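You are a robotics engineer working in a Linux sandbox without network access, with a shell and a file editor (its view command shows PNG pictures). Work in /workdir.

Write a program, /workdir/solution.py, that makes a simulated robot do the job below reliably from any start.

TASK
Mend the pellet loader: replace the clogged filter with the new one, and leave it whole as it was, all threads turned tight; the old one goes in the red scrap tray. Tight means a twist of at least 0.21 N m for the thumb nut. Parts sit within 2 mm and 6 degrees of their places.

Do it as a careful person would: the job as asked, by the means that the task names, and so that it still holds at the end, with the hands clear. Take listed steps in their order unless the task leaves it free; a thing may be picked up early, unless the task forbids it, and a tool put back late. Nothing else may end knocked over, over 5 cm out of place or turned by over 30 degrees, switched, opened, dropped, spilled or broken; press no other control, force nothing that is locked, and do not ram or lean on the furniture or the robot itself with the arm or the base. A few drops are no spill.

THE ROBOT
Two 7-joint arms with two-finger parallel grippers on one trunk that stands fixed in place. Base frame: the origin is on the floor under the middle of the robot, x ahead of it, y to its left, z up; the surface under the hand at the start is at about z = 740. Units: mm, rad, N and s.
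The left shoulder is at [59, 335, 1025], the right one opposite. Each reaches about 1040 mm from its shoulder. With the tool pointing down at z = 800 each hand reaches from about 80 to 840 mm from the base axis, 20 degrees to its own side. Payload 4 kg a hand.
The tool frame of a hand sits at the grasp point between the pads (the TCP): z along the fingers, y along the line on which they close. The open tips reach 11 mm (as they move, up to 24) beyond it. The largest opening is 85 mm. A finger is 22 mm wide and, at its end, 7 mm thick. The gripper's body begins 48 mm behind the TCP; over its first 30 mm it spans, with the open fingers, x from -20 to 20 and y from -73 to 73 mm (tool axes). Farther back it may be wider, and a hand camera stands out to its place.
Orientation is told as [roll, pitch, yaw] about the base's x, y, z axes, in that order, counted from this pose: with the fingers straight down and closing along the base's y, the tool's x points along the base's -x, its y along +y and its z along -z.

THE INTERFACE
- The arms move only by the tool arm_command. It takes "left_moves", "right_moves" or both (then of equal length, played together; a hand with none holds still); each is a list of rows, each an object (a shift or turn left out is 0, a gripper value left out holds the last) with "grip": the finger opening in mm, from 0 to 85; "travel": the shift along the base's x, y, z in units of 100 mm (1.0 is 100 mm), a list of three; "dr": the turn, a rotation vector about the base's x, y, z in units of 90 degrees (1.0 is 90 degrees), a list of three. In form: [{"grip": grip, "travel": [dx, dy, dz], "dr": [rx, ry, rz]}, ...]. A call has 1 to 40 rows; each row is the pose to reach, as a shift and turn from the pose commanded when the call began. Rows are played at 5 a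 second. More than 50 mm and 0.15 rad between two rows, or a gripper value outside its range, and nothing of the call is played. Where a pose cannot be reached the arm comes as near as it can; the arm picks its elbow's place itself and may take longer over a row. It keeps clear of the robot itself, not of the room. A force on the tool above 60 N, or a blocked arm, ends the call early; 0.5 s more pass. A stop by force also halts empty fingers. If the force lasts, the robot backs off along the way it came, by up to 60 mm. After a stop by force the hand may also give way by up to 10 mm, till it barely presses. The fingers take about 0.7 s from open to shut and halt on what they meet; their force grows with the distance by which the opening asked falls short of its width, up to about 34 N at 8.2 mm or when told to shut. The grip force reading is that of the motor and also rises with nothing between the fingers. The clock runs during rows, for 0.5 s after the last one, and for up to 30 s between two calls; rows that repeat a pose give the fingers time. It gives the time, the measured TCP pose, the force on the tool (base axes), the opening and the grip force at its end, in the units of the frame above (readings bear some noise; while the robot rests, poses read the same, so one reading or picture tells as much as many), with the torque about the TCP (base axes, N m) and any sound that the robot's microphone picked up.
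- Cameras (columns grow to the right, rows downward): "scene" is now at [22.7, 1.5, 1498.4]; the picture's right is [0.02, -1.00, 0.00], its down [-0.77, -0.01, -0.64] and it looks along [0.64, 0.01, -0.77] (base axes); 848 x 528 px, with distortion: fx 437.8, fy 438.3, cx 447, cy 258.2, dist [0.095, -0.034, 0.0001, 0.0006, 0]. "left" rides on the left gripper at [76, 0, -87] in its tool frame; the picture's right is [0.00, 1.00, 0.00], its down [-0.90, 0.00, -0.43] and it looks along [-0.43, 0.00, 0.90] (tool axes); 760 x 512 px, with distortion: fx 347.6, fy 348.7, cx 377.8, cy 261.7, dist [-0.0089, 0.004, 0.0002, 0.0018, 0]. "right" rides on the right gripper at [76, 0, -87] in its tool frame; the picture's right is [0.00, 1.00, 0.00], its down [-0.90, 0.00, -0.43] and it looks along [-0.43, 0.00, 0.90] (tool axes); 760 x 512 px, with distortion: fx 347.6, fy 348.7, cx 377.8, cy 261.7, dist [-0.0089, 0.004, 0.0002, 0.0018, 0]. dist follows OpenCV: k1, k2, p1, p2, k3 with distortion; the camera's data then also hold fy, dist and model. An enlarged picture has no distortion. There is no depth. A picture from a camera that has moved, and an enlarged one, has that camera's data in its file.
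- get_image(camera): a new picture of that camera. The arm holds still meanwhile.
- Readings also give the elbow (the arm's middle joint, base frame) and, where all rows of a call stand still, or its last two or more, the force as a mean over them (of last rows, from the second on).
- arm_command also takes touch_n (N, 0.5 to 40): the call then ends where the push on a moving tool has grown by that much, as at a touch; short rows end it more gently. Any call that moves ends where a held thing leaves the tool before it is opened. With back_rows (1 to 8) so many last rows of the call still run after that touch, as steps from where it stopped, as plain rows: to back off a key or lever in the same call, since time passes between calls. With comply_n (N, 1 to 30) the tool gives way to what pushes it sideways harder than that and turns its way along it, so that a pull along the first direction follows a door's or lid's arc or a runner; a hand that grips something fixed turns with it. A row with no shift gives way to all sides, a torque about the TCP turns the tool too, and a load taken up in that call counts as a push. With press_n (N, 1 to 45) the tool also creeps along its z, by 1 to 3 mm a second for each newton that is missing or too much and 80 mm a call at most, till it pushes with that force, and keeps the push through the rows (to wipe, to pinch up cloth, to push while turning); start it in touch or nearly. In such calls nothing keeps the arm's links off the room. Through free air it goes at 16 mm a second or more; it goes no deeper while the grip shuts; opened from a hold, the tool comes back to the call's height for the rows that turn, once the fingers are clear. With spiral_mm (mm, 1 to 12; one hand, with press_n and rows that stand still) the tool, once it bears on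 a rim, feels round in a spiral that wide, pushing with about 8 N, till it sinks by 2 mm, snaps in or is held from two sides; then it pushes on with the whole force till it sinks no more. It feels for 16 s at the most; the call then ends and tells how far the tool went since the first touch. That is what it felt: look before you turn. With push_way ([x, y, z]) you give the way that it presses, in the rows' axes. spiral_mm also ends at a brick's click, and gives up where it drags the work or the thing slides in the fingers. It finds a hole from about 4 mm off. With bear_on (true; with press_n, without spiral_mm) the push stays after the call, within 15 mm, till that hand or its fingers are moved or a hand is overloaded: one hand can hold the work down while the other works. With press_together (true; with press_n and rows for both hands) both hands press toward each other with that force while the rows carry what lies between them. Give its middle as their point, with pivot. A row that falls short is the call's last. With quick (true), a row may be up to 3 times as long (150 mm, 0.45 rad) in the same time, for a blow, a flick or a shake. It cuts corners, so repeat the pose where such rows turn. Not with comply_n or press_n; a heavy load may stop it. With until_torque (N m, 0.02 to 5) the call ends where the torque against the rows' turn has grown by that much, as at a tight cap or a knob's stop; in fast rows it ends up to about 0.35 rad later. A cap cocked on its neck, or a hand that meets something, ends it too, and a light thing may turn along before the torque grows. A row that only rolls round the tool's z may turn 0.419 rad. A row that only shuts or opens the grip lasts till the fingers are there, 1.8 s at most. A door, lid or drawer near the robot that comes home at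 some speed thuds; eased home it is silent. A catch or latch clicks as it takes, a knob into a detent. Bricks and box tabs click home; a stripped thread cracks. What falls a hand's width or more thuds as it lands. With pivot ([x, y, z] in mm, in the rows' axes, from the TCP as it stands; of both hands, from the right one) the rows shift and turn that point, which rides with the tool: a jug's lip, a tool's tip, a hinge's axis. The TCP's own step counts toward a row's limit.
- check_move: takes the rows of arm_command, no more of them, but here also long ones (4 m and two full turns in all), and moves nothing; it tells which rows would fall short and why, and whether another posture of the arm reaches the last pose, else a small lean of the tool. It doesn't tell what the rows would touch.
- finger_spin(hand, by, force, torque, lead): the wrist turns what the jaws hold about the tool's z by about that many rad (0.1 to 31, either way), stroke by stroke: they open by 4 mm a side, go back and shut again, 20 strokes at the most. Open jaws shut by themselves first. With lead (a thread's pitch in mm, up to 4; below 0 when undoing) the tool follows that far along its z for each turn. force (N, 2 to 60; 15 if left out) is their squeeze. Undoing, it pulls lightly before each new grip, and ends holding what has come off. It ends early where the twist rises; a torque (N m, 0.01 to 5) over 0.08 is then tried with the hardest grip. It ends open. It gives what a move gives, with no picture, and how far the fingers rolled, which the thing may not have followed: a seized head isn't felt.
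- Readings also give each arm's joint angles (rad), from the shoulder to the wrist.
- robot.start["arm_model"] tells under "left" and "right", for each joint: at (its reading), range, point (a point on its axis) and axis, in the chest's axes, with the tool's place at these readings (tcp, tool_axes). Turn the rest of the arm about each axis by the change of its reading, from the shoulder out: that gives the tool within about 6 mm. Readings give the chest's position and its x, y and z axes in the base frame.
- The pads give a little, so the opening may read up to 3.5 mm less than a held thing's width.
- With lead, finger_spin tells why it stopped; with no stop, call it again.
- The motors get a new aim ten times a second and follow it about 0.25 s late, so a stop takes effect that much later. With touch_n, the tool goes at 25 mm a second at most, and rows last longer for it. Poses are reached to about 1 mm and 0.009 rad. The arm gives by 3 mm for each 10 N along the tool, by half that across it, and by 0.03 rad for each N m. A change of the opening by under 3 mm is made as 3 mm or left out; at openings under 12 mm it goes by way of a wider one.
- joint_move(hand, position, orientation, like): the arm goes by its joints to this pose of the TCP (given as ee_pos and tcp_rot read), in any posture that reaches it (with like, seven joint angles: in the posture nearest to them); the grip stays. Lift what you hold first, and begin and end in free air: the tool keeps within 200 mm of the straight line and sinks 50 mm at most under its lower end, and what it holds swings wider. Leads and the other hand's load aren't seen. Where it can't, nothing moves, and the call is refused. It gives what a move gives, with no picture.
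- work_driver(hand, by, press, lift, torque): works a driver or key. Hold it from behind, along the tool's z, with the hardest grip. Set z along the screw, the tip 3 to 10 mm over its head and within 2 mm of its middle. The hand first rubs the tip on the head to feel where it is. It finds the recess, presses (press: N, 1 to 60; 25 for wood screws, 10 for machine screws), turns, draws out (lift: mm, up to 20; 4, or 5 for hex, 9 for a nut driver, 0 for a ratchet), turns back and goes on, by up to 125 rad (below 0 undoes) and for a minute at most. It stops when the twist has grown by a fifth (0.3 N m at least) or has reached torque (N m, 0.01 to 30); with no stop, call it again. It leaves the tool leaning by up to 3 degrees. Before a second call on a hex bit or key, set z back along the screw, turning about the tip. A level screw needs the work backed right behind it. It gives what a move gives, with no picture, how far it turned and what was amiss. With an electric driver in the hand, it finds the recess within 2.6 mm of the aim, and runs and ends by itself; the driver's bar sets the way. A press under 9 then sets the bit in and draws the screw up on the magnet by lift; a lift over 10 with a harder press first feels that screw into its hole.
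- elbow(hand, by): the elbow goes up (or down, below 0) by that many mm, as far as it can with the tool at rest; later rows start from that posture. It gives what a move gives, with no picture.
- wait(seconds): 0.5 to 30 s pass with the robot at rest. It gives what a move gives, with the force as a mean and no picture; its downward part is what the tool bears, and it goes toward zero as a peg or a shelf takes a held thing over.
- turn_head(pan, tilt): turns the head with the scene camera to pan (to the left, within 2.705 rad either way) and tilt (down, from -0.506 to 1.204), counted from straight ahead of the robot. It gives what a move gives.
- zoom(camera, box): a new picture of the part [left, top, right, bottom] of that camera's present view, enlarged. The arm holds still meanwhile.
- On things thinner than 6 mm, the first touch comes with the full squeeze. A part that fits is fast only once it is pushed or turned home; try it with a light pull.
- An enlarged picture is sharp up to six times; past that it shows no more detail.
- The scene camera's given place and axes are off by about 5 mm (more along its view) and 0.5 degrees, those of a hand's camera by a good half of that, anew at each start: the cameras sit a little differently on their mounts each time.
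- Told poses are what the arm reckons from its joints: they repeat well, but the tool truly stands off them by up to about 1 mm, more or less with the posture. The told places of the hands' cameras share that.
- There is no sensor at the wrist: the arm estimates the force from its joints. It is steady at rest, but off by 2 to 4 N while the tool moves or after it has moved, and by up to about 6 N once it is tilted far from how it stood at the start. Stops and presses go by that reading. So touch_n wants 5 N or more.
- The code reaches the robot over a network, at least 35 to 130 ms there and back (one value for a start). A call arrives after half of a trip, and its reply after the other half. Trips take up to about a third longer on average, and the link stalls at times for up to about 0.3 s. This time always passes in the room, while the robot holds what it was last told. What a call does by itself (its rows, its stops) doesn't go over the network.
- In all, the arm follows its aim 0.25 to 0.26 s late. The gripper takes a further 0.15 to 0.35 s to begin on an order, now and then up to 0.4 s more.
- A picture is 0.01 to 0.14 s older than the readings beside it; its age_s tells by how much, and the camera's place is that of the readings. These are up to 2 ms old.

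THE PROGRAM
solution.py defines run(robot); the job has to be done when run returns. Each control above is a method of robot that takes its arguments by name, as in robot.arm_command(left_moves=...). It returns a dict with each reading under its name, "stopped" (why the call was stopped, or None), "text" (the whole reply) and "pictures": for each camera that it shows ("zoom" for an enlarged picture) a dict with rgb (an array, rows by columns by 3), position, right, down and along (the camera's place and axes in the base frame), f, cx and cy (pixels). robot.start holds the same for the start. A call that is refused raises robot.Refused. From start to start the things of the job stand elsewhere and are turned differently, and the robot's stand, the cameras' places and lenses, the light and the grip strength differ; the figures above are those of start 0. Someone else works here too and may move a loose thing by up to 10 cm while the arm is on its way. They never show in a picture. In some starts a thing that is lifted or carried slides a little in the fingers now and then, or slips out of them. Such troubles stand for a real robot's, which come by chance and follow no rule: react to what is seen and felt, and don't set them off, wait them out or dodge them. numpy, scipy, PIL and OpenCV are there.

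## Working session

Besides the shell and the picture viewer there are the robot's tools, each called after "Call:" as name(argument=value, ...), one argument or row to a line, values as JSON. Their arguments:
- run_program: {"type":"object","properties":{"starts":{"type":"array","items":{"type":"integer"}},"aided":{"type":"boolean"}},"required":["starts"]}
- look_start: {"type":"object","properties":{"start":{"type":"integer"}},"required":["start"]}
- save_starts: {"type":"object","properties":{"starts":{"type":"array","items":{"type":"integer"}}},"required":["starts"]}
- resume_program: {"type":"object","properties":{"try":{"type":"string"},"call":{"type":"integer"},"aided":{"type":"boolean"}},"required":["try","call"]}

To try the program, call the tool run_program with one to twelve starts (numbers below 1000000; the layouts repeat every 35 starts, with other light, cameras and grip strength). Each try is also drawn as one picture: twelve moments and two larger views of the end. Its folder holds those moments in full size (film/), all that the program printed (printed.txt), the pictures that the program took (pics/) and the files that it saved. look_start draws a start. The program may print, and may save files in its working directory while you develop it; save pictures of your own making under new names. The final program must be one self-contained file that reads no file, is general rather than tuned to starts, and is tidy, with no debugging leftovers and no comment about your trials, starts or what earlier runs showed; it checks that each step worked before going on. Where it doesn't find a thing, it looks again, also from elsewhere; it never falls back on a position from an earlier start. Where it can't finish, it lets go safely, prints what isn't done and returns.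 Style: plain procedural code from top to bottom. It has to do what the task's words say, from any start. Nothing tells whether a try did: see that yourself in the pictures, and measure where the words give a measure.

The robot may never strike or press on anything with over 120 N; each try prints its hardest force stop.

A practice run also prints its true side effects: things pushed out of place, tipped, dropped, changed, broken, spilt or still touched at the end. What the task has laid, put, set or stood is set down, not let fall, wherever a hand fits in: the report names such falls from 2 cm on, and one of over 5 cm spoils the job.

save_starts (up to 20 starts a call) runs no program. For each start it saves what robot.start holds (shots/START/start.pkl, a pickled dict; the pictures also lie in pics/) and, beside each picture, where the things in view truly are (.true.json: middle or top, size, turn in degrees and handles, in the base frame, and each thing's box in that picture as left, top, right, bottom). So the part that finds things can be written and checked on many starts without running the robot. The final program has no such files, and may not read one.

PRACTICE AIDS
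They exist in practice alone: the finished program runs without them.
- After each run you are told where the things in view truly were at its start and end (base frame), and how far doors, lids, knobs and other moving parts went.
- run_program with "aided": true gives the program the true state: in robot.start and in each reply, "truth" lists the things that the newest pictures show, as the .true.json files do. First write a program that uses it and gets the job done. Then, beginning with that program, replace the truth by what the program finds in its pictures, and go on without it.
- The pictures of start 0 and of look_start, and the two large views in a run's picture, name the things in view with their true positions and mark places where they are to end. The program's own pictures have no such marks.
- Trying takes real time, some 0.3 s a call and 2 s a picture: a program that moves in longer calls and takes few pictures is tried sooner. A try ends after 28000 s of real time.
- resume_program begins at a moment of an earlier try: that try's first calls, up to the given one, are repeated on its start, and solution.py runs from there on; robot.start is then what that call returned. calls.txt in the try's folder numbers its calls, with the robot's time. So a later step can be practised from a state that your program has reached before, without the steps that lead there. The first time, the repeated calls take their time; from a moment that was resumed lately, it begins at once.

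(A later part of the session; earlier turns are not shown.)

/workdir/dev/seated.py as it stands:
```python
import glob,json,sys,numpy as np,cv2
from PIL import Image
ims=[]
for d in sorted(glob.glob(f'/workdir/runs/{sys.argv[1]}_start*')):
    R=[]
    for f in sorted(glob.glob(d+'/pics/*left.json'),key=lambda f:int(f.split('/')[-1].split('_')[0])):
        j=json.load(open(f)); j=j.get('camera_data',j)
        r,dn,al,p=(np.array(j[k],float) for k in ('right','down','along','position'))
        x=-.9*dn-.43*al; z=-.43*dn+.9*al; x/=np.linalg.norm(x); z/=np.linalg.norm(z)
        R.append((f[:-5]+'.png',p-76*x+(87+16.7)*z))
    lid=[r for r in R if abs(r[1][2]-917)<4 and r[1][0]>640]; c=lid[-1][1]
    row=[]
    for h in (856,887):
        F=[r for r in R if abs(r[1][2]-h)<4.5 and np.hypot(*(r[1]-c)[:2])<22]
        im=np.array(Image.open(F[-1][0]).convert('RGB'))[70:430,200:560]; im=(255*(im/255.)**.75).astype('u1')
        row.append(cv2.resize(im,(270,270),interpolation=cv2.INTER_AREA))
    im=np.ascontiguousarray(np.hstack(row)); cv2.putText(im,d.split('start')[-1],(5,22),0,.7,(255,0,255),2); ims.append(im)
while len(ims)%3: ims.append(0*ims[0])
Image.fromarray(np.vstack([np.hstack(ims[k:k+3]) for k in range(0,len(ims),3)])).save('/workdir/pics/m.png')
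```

View /workdir/pics/m.png

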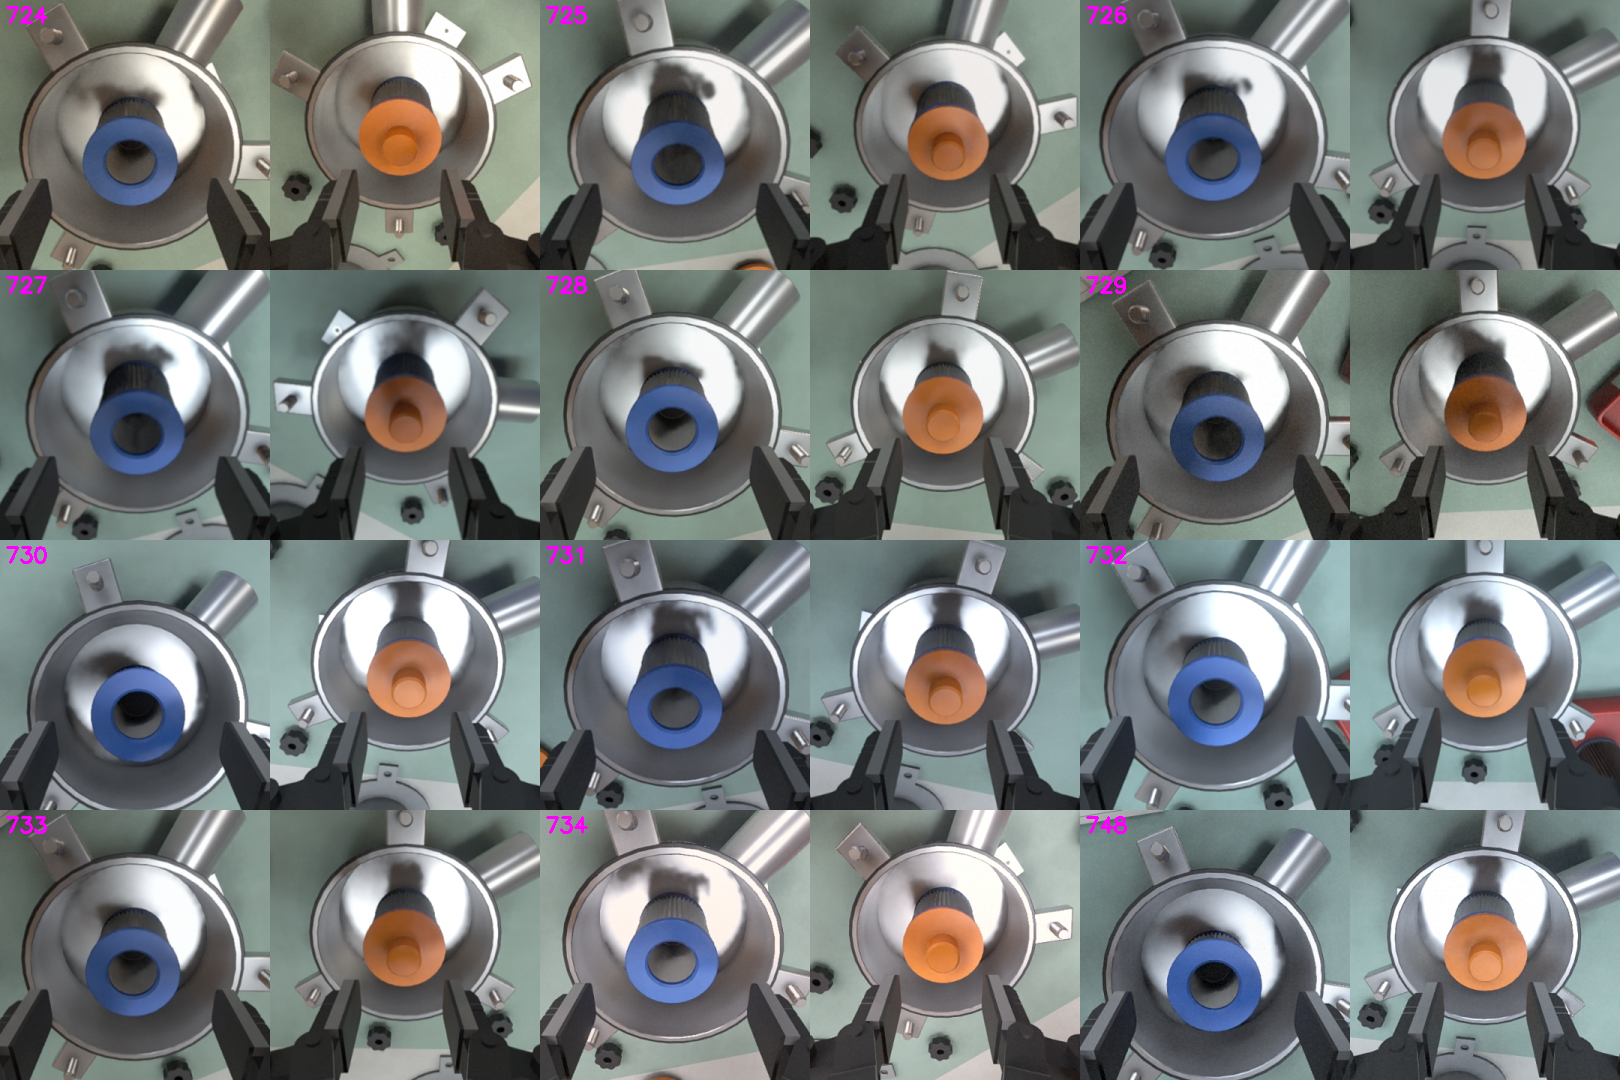

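Call:
run_program(
  starts=[735,736,737,738,739,740,741,742,743,744,745,746],
)

```text
start 735: the program ran to its end; ended at 642 s after 418 calls; force stops 0; side effects: none; picture: runs/053_start735/film.png
truly, at the start (base frame, mm): new filter middle [484.0, 52.0, 776.0], turned 12.0 degrees; housing lid middle [673.0, 150.0, 851.0], turned -90.0 degrees; thumb nut middle [740.0, 150.0, 834.0], turned -90.0 degrees; thumb nut middle [620.0, 219.0, 834.0], turned -90.0 degrees; thumb nut middle [620.0, 81.0, 834.0], turned -90.0 degrees; red scrap tray top [700.0, -180.0, 744.0], turned -90.0 degrees
truly, at the end (base frame, mm): housing lid middle [673.0, 149.0, 851.0], turned -90.0 degrees; thumb nut middle [740.0, 150.0, 834.0], turned -50.0 degrees; thumb nut middle [620.0, 219.0, 834.0], turned 72.0 degrees; thumb nut middle [620.0, 81.0, 834.0], turned -48.0 degrees; clogged filter middle [700.0, -180.0, 780.0], turned -119.0 degrees; red scrap tray top [700.0, -180.0, 744.0], turned -90.0 degrees
nut 1: turned with 0.57 N m
nut 2: turned with 0.48 N m
nut 3: turned with 0.53 N m
The new filter is in, the loader is closed and tight, and the clogged filter is in the tray.

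start 736: the program ran to its end; ended at 631 s after 411 calls; force stops 0; side effects: none; picture: runs/053_start736/film.png
truly, at the start (base frame, mm): new filter middle [510.0, 71.0, 776.0], turned -97.0 degrees; housing lid middle [723.0, 150.0, 851.0], turned -90.0 degrees; thumb nut middle [790.0, 150.0, 834.0], turned -90.0 degrees; thumb nut middle [670.0, 220.0, 834.0], turned -90.0 degrees; thumb nut middle [670.0, 81.0, 834.0], turned -90.0 degrees; red scrap tray top [750.0, -180.0, 744.0], turned -90.0 degrees
truly, at the end (base frame, mm): housing lid middle [723.0, 150.0, 851.0], turned -90.0 degrees; thumb nut middle [790.0, 150.0, 834.0], turned -79.0 degrees; thumb nut middle [670.0, 220.0, 834.0], turned 133.0 degrees; thumb nut middle [670.0, 81.0, 834.0], turned -132.0 degrees; clogged filter middle [757.0, -177.0, 780.0], turned -114.0 degrees; red scrap tray top [750.0, -180.0, 744.0], turned -90.0 degrees
nut 1: turned with 0.59 N m
nut 2: turned with 0.43 N m
nut 3: turned with 0.59 N m
The new filter is in, the loader is closed and tight, and the clogged filter is in the tray.

start 737: the program ran to its end; ended at 635 s after 398 calls; force stops 0; side effects: none; picture: runs/053_start737/film.png
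truly, at the start (base frame, mm): new filter middle [543.0, -178.0, 776.0], turned 30.0 degrees; housing lid middle [673.0, 0.0, 851.0], turned -90.0 degrees; thumb nut middle [740.0, 0.0, 834.0], turned -90.0 degrees; thumb nut middle [620.0, 70.0, 834.0], turned -90.0 degrees; thumb nut middle [620.0, -69.0, 834.0], turned -90.0 degrees; red scrap tray top [668.0, -236.0, 744.0], turned -88.0 degrees
truly, at the end (base frame, mm): housing lid middle [672.0, 1.0, 851.0], turned -90.0 degrees; thumb nut middle [740.0, 0.0, 834.0], turned -52.0 degrees; thumb nut middle [620.0, 70.0, 834.0], turned 68.0 degrees; thumb nut middle [620.0, -69.0, 834.0], turned 168.0 degrees; clogged filter middle [669.0, -238.0, 780.0], turned -110.0 degrees; red scrap tray top [668.0, -236.0, 744.0], turned -88.0 degrees; scrap tray middle [668.0, -236.0, 757.0], turned -88.0 degrees
nut 1: turned with 0.73 N m
nut 2: turned with 0.53 N m
nut 3: turned with 0.51 N m
The new filter is in, the loader is closed and tight, and the clogged filter is in the tray.

start 738: the program ran to its end; ended at 716 s after 461 calls; force stops 0; side effects: none; picture: runs/053_start738/film.png
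truly, at the start (base frame, mm): new filter middle [599.0, -100.0, 776.0], turned -6.0 degrees; housing lid middle [673.0, 100.0, 851.0], turned -90.0 degrees; thumb nut middle [740.0, 100.0, 834.0], turned -90.0 degrees; thumb nut middle [620.0, 169.0, 834.0], turned -90.0 degrees; thumb nut middle [620.0, 31.0, 834.0], turned -90.0 degrees; red scrap tray top [700.0, -230.0, 744.0], turned -90.0 degrees; scrap tray middle [700.0, -230.0, 757.0], turned -90.0 degrees
truly, at the end (base frame, mm): housing lid middle [673.0, 100.0, 851.0], turned -90.0 degrees; thumb nut middle [740.0, 100.0, 834.0], turned -90.0 degrees; thumb nut middle [620.0, 169.0, 834.0], turned 166.0 degrees; thumb nut middle [620.0, 31.0, 834.0], turned -75.0 degrees; clogged filter middle [700.0, -229.0, 780.0], turned -117.0 degrees; red scrap tray top [700.0, -230.0, 744.0], turned -90.0 degrees
nut 1: turned with 0.12 N m
nut 1: turned with 0.47 N m
nut 2: turned with 0.58 N m
nut 3: turned with 0.58 N m
The new filter is in, the loader is closed and tight, and the clogged filter is in the tray.

start 739: the program ran to its end; ended at 664 s after 415 calls; force stops 0; side effects: none; picture: runs/053_start739/film.png
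truly, at the start (base frame, mm): new filter middle [506.0, 96.0, 776.0], turned -25.0 degrees; housing lid middle [673.0, 0.0, 851.0], turned -90.0 degrees; thumb nut middle [740.0, 0.0, 834.0], turned -90.0 degrees; thumb nut middle [620.0, 69.0, 834.0], turned -90.0 degrees; thumb nut middle [620.0, -69.0, 834.0], turned -90.0 degrees; red scrap tray top [728.0, -163.0, 744.0], turned -166.0 degrees
truly, at the end (base frame, mm): housing lid middle [673.0, 0.0, 851.0], turned -90.0 degrees; thumb nut middle [740.0, 0.0, 834.0], turned -71.0 degrees; thumb nut middle [620.0, 69.0, 834.0], turned -89.0 degrees; thumb nut middle [620.0, -69.0, 834.0], turned 153.0 degrees; clogged filter middle [728.0, -163.0, 780.0], turned -104.0 degrees; red scrap tray top [728.0, -163.0, 744.0], turned -166.0 degrees
nut 1: turned with 0.58 N m
nut 2: turned with 0.53 N m
nut 3: turned with 0.52 N m
The new filter is in, the loader is closed and tight, and the clogged filter is in the tray.

start 740: the program ran to its end; ended at 787 s after 482 calls; force stops 0; side effects: none; picture: runs/053_start740/film.png
truly, at the start (base frame, mm): new filter middle [681.0, 316.0, 776.0], turned -44.0 degrees; housing lid middle [723.0, 150.0, 851.0], turned -90.0 degrees; thumb nut middle [790.0, 150.0, 834.0], turned -90.0 degrees; thumb nut middle [670.0, 220.0, 834.0], turned -90.0 degrees; thumb nut middle [670.0, 81.0, 834.0], turned -90.0 degrees; red scrap tray top [638.0, -54.0, 744.0], turned -10.0 degrees; scrap tray middle [638.0, -54.0, 757.0], turned -10.0 degrees
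truly, at the end (base frame, mm): housing lid middle [723.0, 150.0, 851.0], turned -90.0 degrees; thumb nut middle [790.0, 150.0, 834.0], turned 164.0 degrees; thumb nut middle [670.0, 220.0, 834.0], turned 102.0 degrees; thumb nut middle [670.0, 81.0, 834.0], turned -85.0 degrees; clogged filter middle [634.0, -49.0, 780.0], turned -102.0 degrees; red scrap tray top [638.0, -54.0, 744.0], turned -10.0 degrees
install new filter: the new filter has shifted in the fingers
install new filter: the new filter slipped out of the fingers
nut 1: turned with 0.52 N m
nut 2: turned with 0.52 N m
nut 3: turned with 0.50 N m
The new filter is in, the loader is closed and tight, and the clogged filter is in the tray.

start 741: the program ran to its end; ended at 616 s after 392 calls; force stops 0; side effects: none; picture: runs/053_start741/film.png
truly, at the start (base frame, mm): new filter middle [692.0, 45.0, 776.0], turned 135.0 degrees; housing lid middle [673.0, 200.0, 851.0], turned -90.0 degrees; thumb nut middle [740.0, 200.0, 834.0], turned -90.0 degrees; thumb nut middle [620.0, 269.0, 834.0], turned -90.0 degrees; thumb nut middle [620.0, 131.0, 834.0], turned -90.0 degrees; red scrap tray top [700.0, -130.0, 744.0], turned -90.0 degrees; scrap tray middle [700.0, -130.0, 757.0], turned -90.0 degrees
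truly, at the end (base frame, mm): housing lid middle [674.0, 200.0, 851.0], turned -90.0 degrees; thumb nut middle [740.0, 200.0, 834.0], turned -113.0 degrees; thumb nut middle [620.0, 269.0, 834.0], turned 131.0 degrees; thumb nut middle [620.0, 131.0, 834.0], turned -68.0 degrees; clogged filter middle [701.0, -130.0, 780.0], turned -115.0 degrees; red scrap tray top [700.0, -130.0, 744.0], turned -90.0 degrees
nut 1: turned with 0.46 N m
nut 2: turned with 0.49 N m
nut 3: turned with 0.66 N m
The new filter is in, the loader is closed and tight, and the clogged filter is in the tray.

start 742: the program ran to its end; ended at 690 s after 419 calls; force stops 0; side effects: none; picture: runs/053_start742/film.png
truly, at the start (base frame, mm): new filter middle [576.0, -176.0, 776.0], turned -130.0 degrees; housing lid middle [673.0, 0.0, 851.0], turned -90.0 degrees; thumb nut middle [740.0, 0.0, 834.0], turned -90.0 degrees; thumb nut middle [620.0, 70.0, 834.0], turned -90.0 degrees; thumb nut middle [620.0, -69.0, 834.0], turned -90.0 degrees; red scrap tray top [700.0, -330.0, 744.0], turned -90.0 degrees
truly, at the end (base frame, mm): housing lid middle [672.0, 0.0, 851.0], turned -90.0 degrees; thumb nut middle [740.0, 0.0, 834.0], turned -110.0 degrees; thumb nut middle [620.0, 70.0, 834.0], turned -74.0 degrees; thumb nut middle [620.0, -69.0, 834.0], turned 75.0 degrees; clogged filter middle [701.0, -329.0, 780.0], turned -119.0 degrees; red scrap tray top [700.0, -330.0, 744.0], turned -90.0 degrees; scrap tray middle [700.0, -330.0, 757.0], turned -90.0 degrees
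nut 1: turned with 0.37 N m
nut 2: turned with 0.50 N m
nut 3: turned with 0.59 N m
The new filter is in, the loader is closed and tight, and the clogged filter is in the tray.

start 743: the program ran to its end; ended at 685 s after 431 calls; force stops 0; side effects: none; picture: runs/053_start743/film.png
truly, at the start (base frame, mm): new filter middle [555.0, 8.0, 776.0], turned -176.0 degrees; housing lid middle [673.0, 100.0, 851.0], turned -90.0 degrees; thumb nut middle [740.0, 100.0, 834.0], turned -90.0 degrees; thumb nut middle [620.0, 170.0, 834.0], turned -90.0 degrees; thumb nut middle [620.0, 31.0, 834.0], turned -90.0 degrees; red scrap tray top [606.0, -183.0, 744.0], turned 5.0 degrees; scrap tray middle [606.0, -183.0, 757.0], turned 5.0 degrees
truly, at the end (base frame, mm): housing lid middle [673.0, 101.0, 851.0], turned -90.0 degrees; thumb nut middle [740.0, 100.0, 834.0], turned -144.0 degrees; thumb nut middle [620.0, 170.0, 834.0], turned 134.0 degrees; thumb nut middle [620.0, 31.0, 834.0], turned 6.0 degrees; clogged filter middle [606.0, -188.0, 780.0], turned -118.0 degrees; red scrap tray top [606.0, -183.0, 744.0], turned 5.0 degrees; scrap tray middle [606.0, -183.0, 757.0], turned 5.0 degrees
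nut 1: turned with 0.75 N m
nut 2: turned with 0.63 N m
nut 3: turned with 0.54 N m
The new filter is in, the loader is closed and tight, and the clogged filter is in the tray.

start 744: the program ran to its end; ended at 683 s after 453 calls; force stops 0; side effects: none; picture: runs/053_start744/film.png
truly, at the start (base frame, mm): new filter middle [568.0, 157.0, 776.0], turned -133.0 degrees; housing lid middle [723.0, 150.0, 851.0], turned -90.0 degrees; thumb nut middle [790.0, 150.0, 834.0], turned -90.0 degrees; thumb nut middle [670.0, 219.0, 834.0], turned -90.0 degrees; thumb nut middle [670.0, 81.0, 834.0], turned -90.0 degrees; red scrap tray top [573.0, -109.0, 744.0], turned -118.0 degrees; scrap tray middle [573.0, -109.0, 757.0], turned -118.0 degrees
truly, at the end (base frame, mm): housing lid middle [723.0, 150.0, 851.0], turned -90.0 degrees; thumb nut middle [790.0, 150.0, 834.0], turned -121.0 degrees; thumb nut middle [670.0, 219.0, 834.0], turned 132.0 degrees; thumb nut middle [670.0, 81.0, 834.0], turned -79.0 degrees; clogged filter middle [576.0, -111.0, 780.0], turned -104.0 degrees; red scrap tray top [573.0, -109.0, 744.0], turned -118.0 degrees
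nut 1: turned with 0.15 N m
nut 1: turned with 0.47 N m
nut 2: turned with 0.52 N m
nut 3: turned with 0.58 N m
The new filter is in, the loader is closed and tight, and the clogged filter is in the tray.

start 745: the program ran to its end; ended at 669 s after 441 calls; force stops 0; side effects: none; picture: runs/053_start745/film.png
truly, at the start (base frame, mm): new filter middle [566.0, 119.0, 776.0], turned -61.0 degrees; housing lid middle [723.0, 150.0, 851.0], turned -90.0 degrees; thumb nut middle [790.0, 150.0, 834.0], turned -90.0 degrees; thumb nut middle [670.0, 219.0, 834.0], turned -90.0 degrees; thumb nut middle [670.0, 81.0, 834.0], turned -90.0 degrees; red scrap tray top [750.0, -180.0, 744.0], turned -90.0 degrees
truly, at the end (base frame, mm): housing lid middle [724.0, 150.0, 851.0], turned -90.0 degrees; thumb nut middle [790.0, 150.0, 834.0], turned -173.0 degrees; thumb nut middle [670.0, 219.0, 834.0], turned 148.0 degrees; thumb nut middle [670.0, 81.0, 834.0], turned -37.0 degrees; clogged filter middle [749.0, -186.0, 780.0], turned -115.0 degrees; red scrap tray top [750.0, -180.0, 744.0], turned -90.0 degrees
nut 1: turned with 0.49 N m
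nut 2: turned with 0.57 N m
nut 3: turned with 0.61 N m
The new filter is in, the loader is closed and tight, and the clogged filter is in the tray.

start 746: the program ran to its end; ended at 653 s after 417 calls; force stops 0; side effects: none; picture: runs/053_start746/film.png
truly, at the start (base frame, mm): new filter middle [747.0, -46.0, 776.0], turned 175.0 degrees; housing lid middle [673.0, 100.0, 851.0], turned -90.0 degrees; thumb nut middle [740.0, 100.0, 834.0], turned -90.0 degrees; thumb nut middle [620.0, 169.0, 834.0], turned -90.0 degrees; thumb nut middle [620.0, 31.0, 834.0], turned -90.0 degrees; red scrap tray top [618.0, -165.0, 744.0], turned 100.0 degrees
truly, at the end (base frame, mm): housing lid middle [673.0, 100.0, 851.0], turned -90.0 degrees; thumb nut middle [740.0, 100.0, 834.0], turned -124.0 degrees; thumb nut middle [620.0, 169.0, 834.0], turned -107.0 degrees; thumb nut middle [620.0, 31.0, 834.0], turned 102.0 degrees; clogged filter middle [619.0, -165.0, 780.0], turned -109.0 degrees; red scrap tray top [618.0, -165.0, 744.0], turned 99.0 degrees; scrap tray middle [618.0, -165.0, 757.0], turned 99.0 degrees
nut 1: turned with 0.60 N m
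nut 2: turned with 0.54 N m
nut 3: turned with 0.64 N m
The new filter is in, the loader is closed and tight, and the clogged filter is in the tray.
```

```bash
cd /workdir; python3 dev/seated.py 053; cmp solution.py dev/final_052.py && cmp solution.py runs/053_start740/solution.py && echo same; grep -n "#" solution.py | cut -c1-140; grep -niE "trial|start [0-9]|earlier|debug|truth|pickle|import" solution.py; cat runs/05[23]_start*/printed.txt | grep -o "[0-9.]* N m" | sort | awk '{print $1}' | tr '\n' ' '
```

```text
same
15:FRONT, BACK = 425.0, 170.0      # the table is free this far before and behind the loader's middle
16:SIDE = 500.0                    # a wrist this far to its left is still clear of the wall
17:AHEAD = np.array([620.0, 0.0, TABLE])   # the middle of what the arms reach on the table
23:REACH = 712.0           # shoulder to wrist, with the elbow still a little bent
24:WRIST = 326.0           # wrist to pinch point
25:PINCH = 16.7            # pinch point beyond the TCP
26:CAMERA = np.array([76, 0, -87 - PINCH])     # a hand's camera, in tool axes from the pinch point
31:THREAD = 7.5            # how far a nut rises before it is free
33:TIGHT = 0.21            # N m
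34:SEEN = 0.38             # least match of an outline that counts as the thing
50:# hold: height of the pinch point over the foot; seat: height of the foot in the loader; entry: height of the foot
51:# as it meets spigot, bore or stud; rests: how far its axis can lean when it lies on the table;
52:# solids: cylinders along its axis (x, y, radius, bottom, top).
72:world = {}      # the robot, its last reply and the state of each hand
73:things = {}     # where everything is believed to be
74:homes = {}      # where each part belongs
204:# ---------------------------------------------------------------- moving
424:# ---------------------------------------------------------------- pictures
502:# ---------------------------------------------------------------- fitting outlines
543:FAINT = {"lid": 1.2}    # grey on grey, the lid's edges stand out less than those of other things
665:# ---------------------------------------------------------------- finding things
667:# Height over the foot, inner and outer ring, least contrast between them.
716:# ---------------------------------------------------------------- finding a thing in any pose
718:# The shade of its patch, the patch's height on its axis, its radius, its least contrast; the step of the search.
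802:# ---------------------------------------------------------------- looking
994:# ---------------------------------------------------------------- taking and setting down
1000:# A grip is a heading, a tilt, the pinch point in the thing's axes, and the thing's width there.
1122:        # The thing's place is known from the left camera, so this tells how the right one sits.
1343:# ---------------------------------------------------------------- thumb nuts
1486:# ---------------------------------------------------------------- the job
10:import cv2
11:import numpy as np
12:from scipy.spatial.transform import Rotation
0.12 0.15 0.34 0.37 0.43 0.45 0.46 0.47 0.47 0.48 0.48 0.49 0.49 0.49 0.50 0.50 0.51 0.51 0.52 0.52 0.52 0.52 0.52 0.52 0.52 0.52 0.52 0.53 0.53 0.53 0.53 0.53 0.54 0.54 0.54 0.55 0.55 0.56 0.56 0.57 0.57 0.57 0.57 0.58 0.58 0.58 0.58 0.58 0.58 0.58 0.59 0.59 0.59 0.59 0.60 0.60 0.61 0.61 0.62 0.62 0.62 0.62 0.63 0.63 0.64 0.64 0.64 0.66 0.67 0.67 0.69 0.70 0.72 0.73 0.75 
```

View /workdir/pics/m.png

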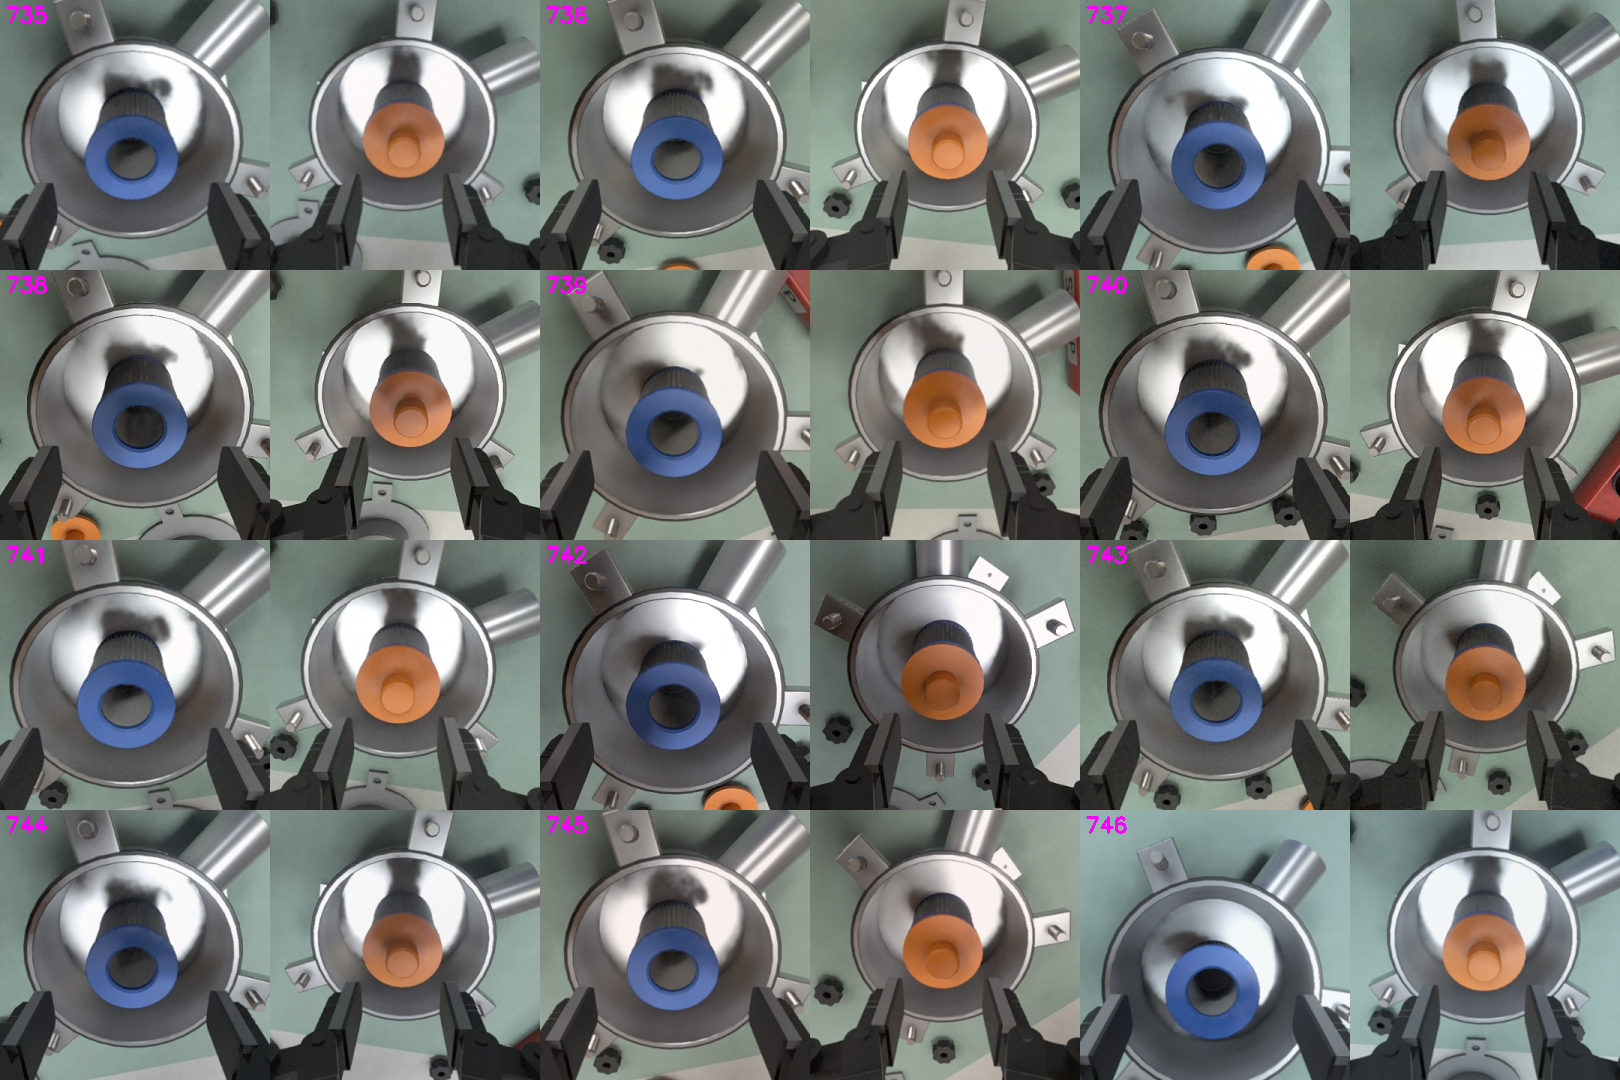

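View /workdir/runs/053_start740/film.png

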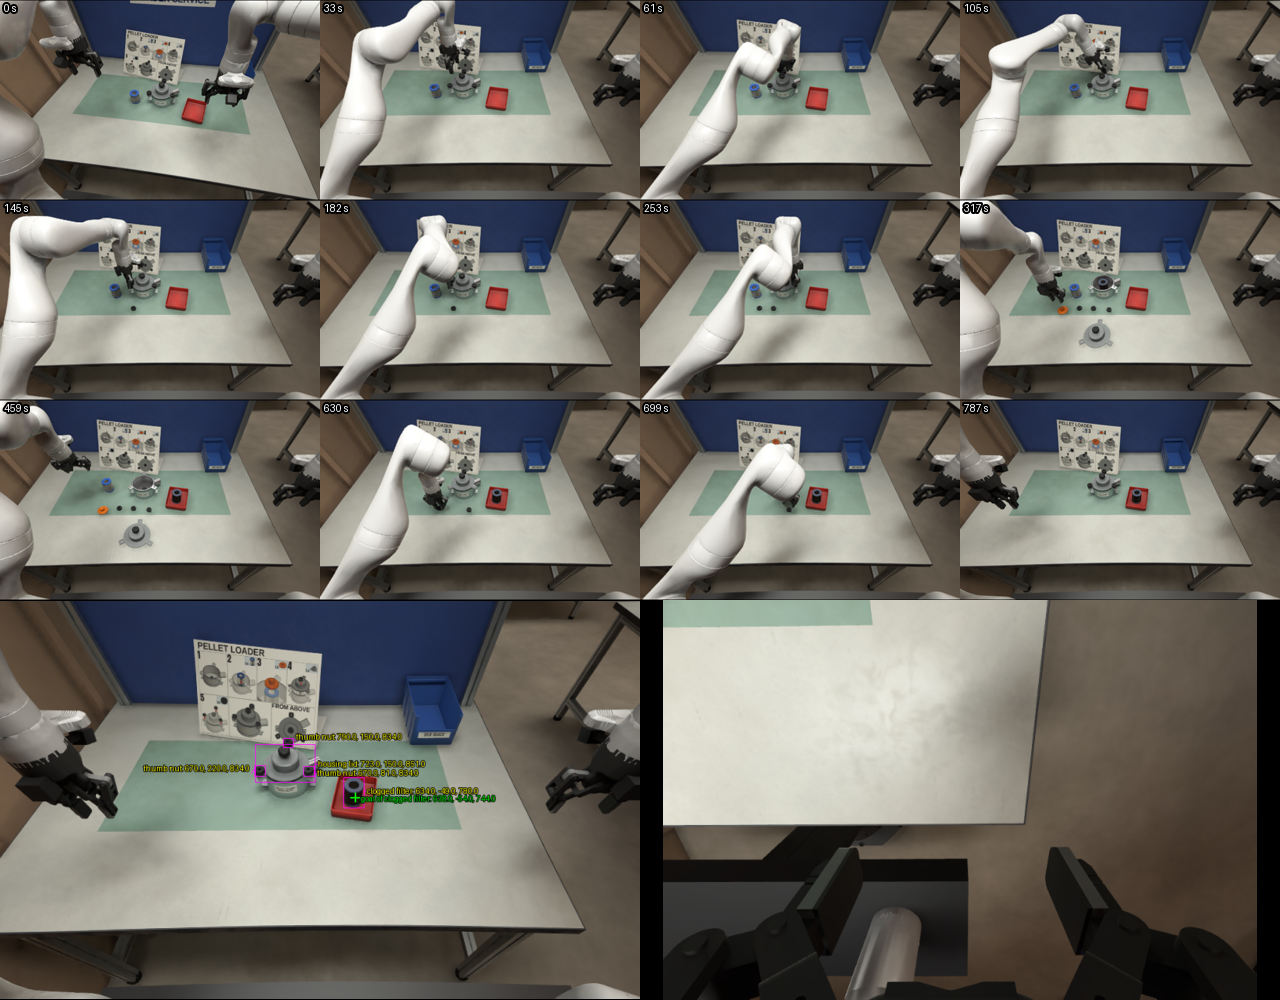

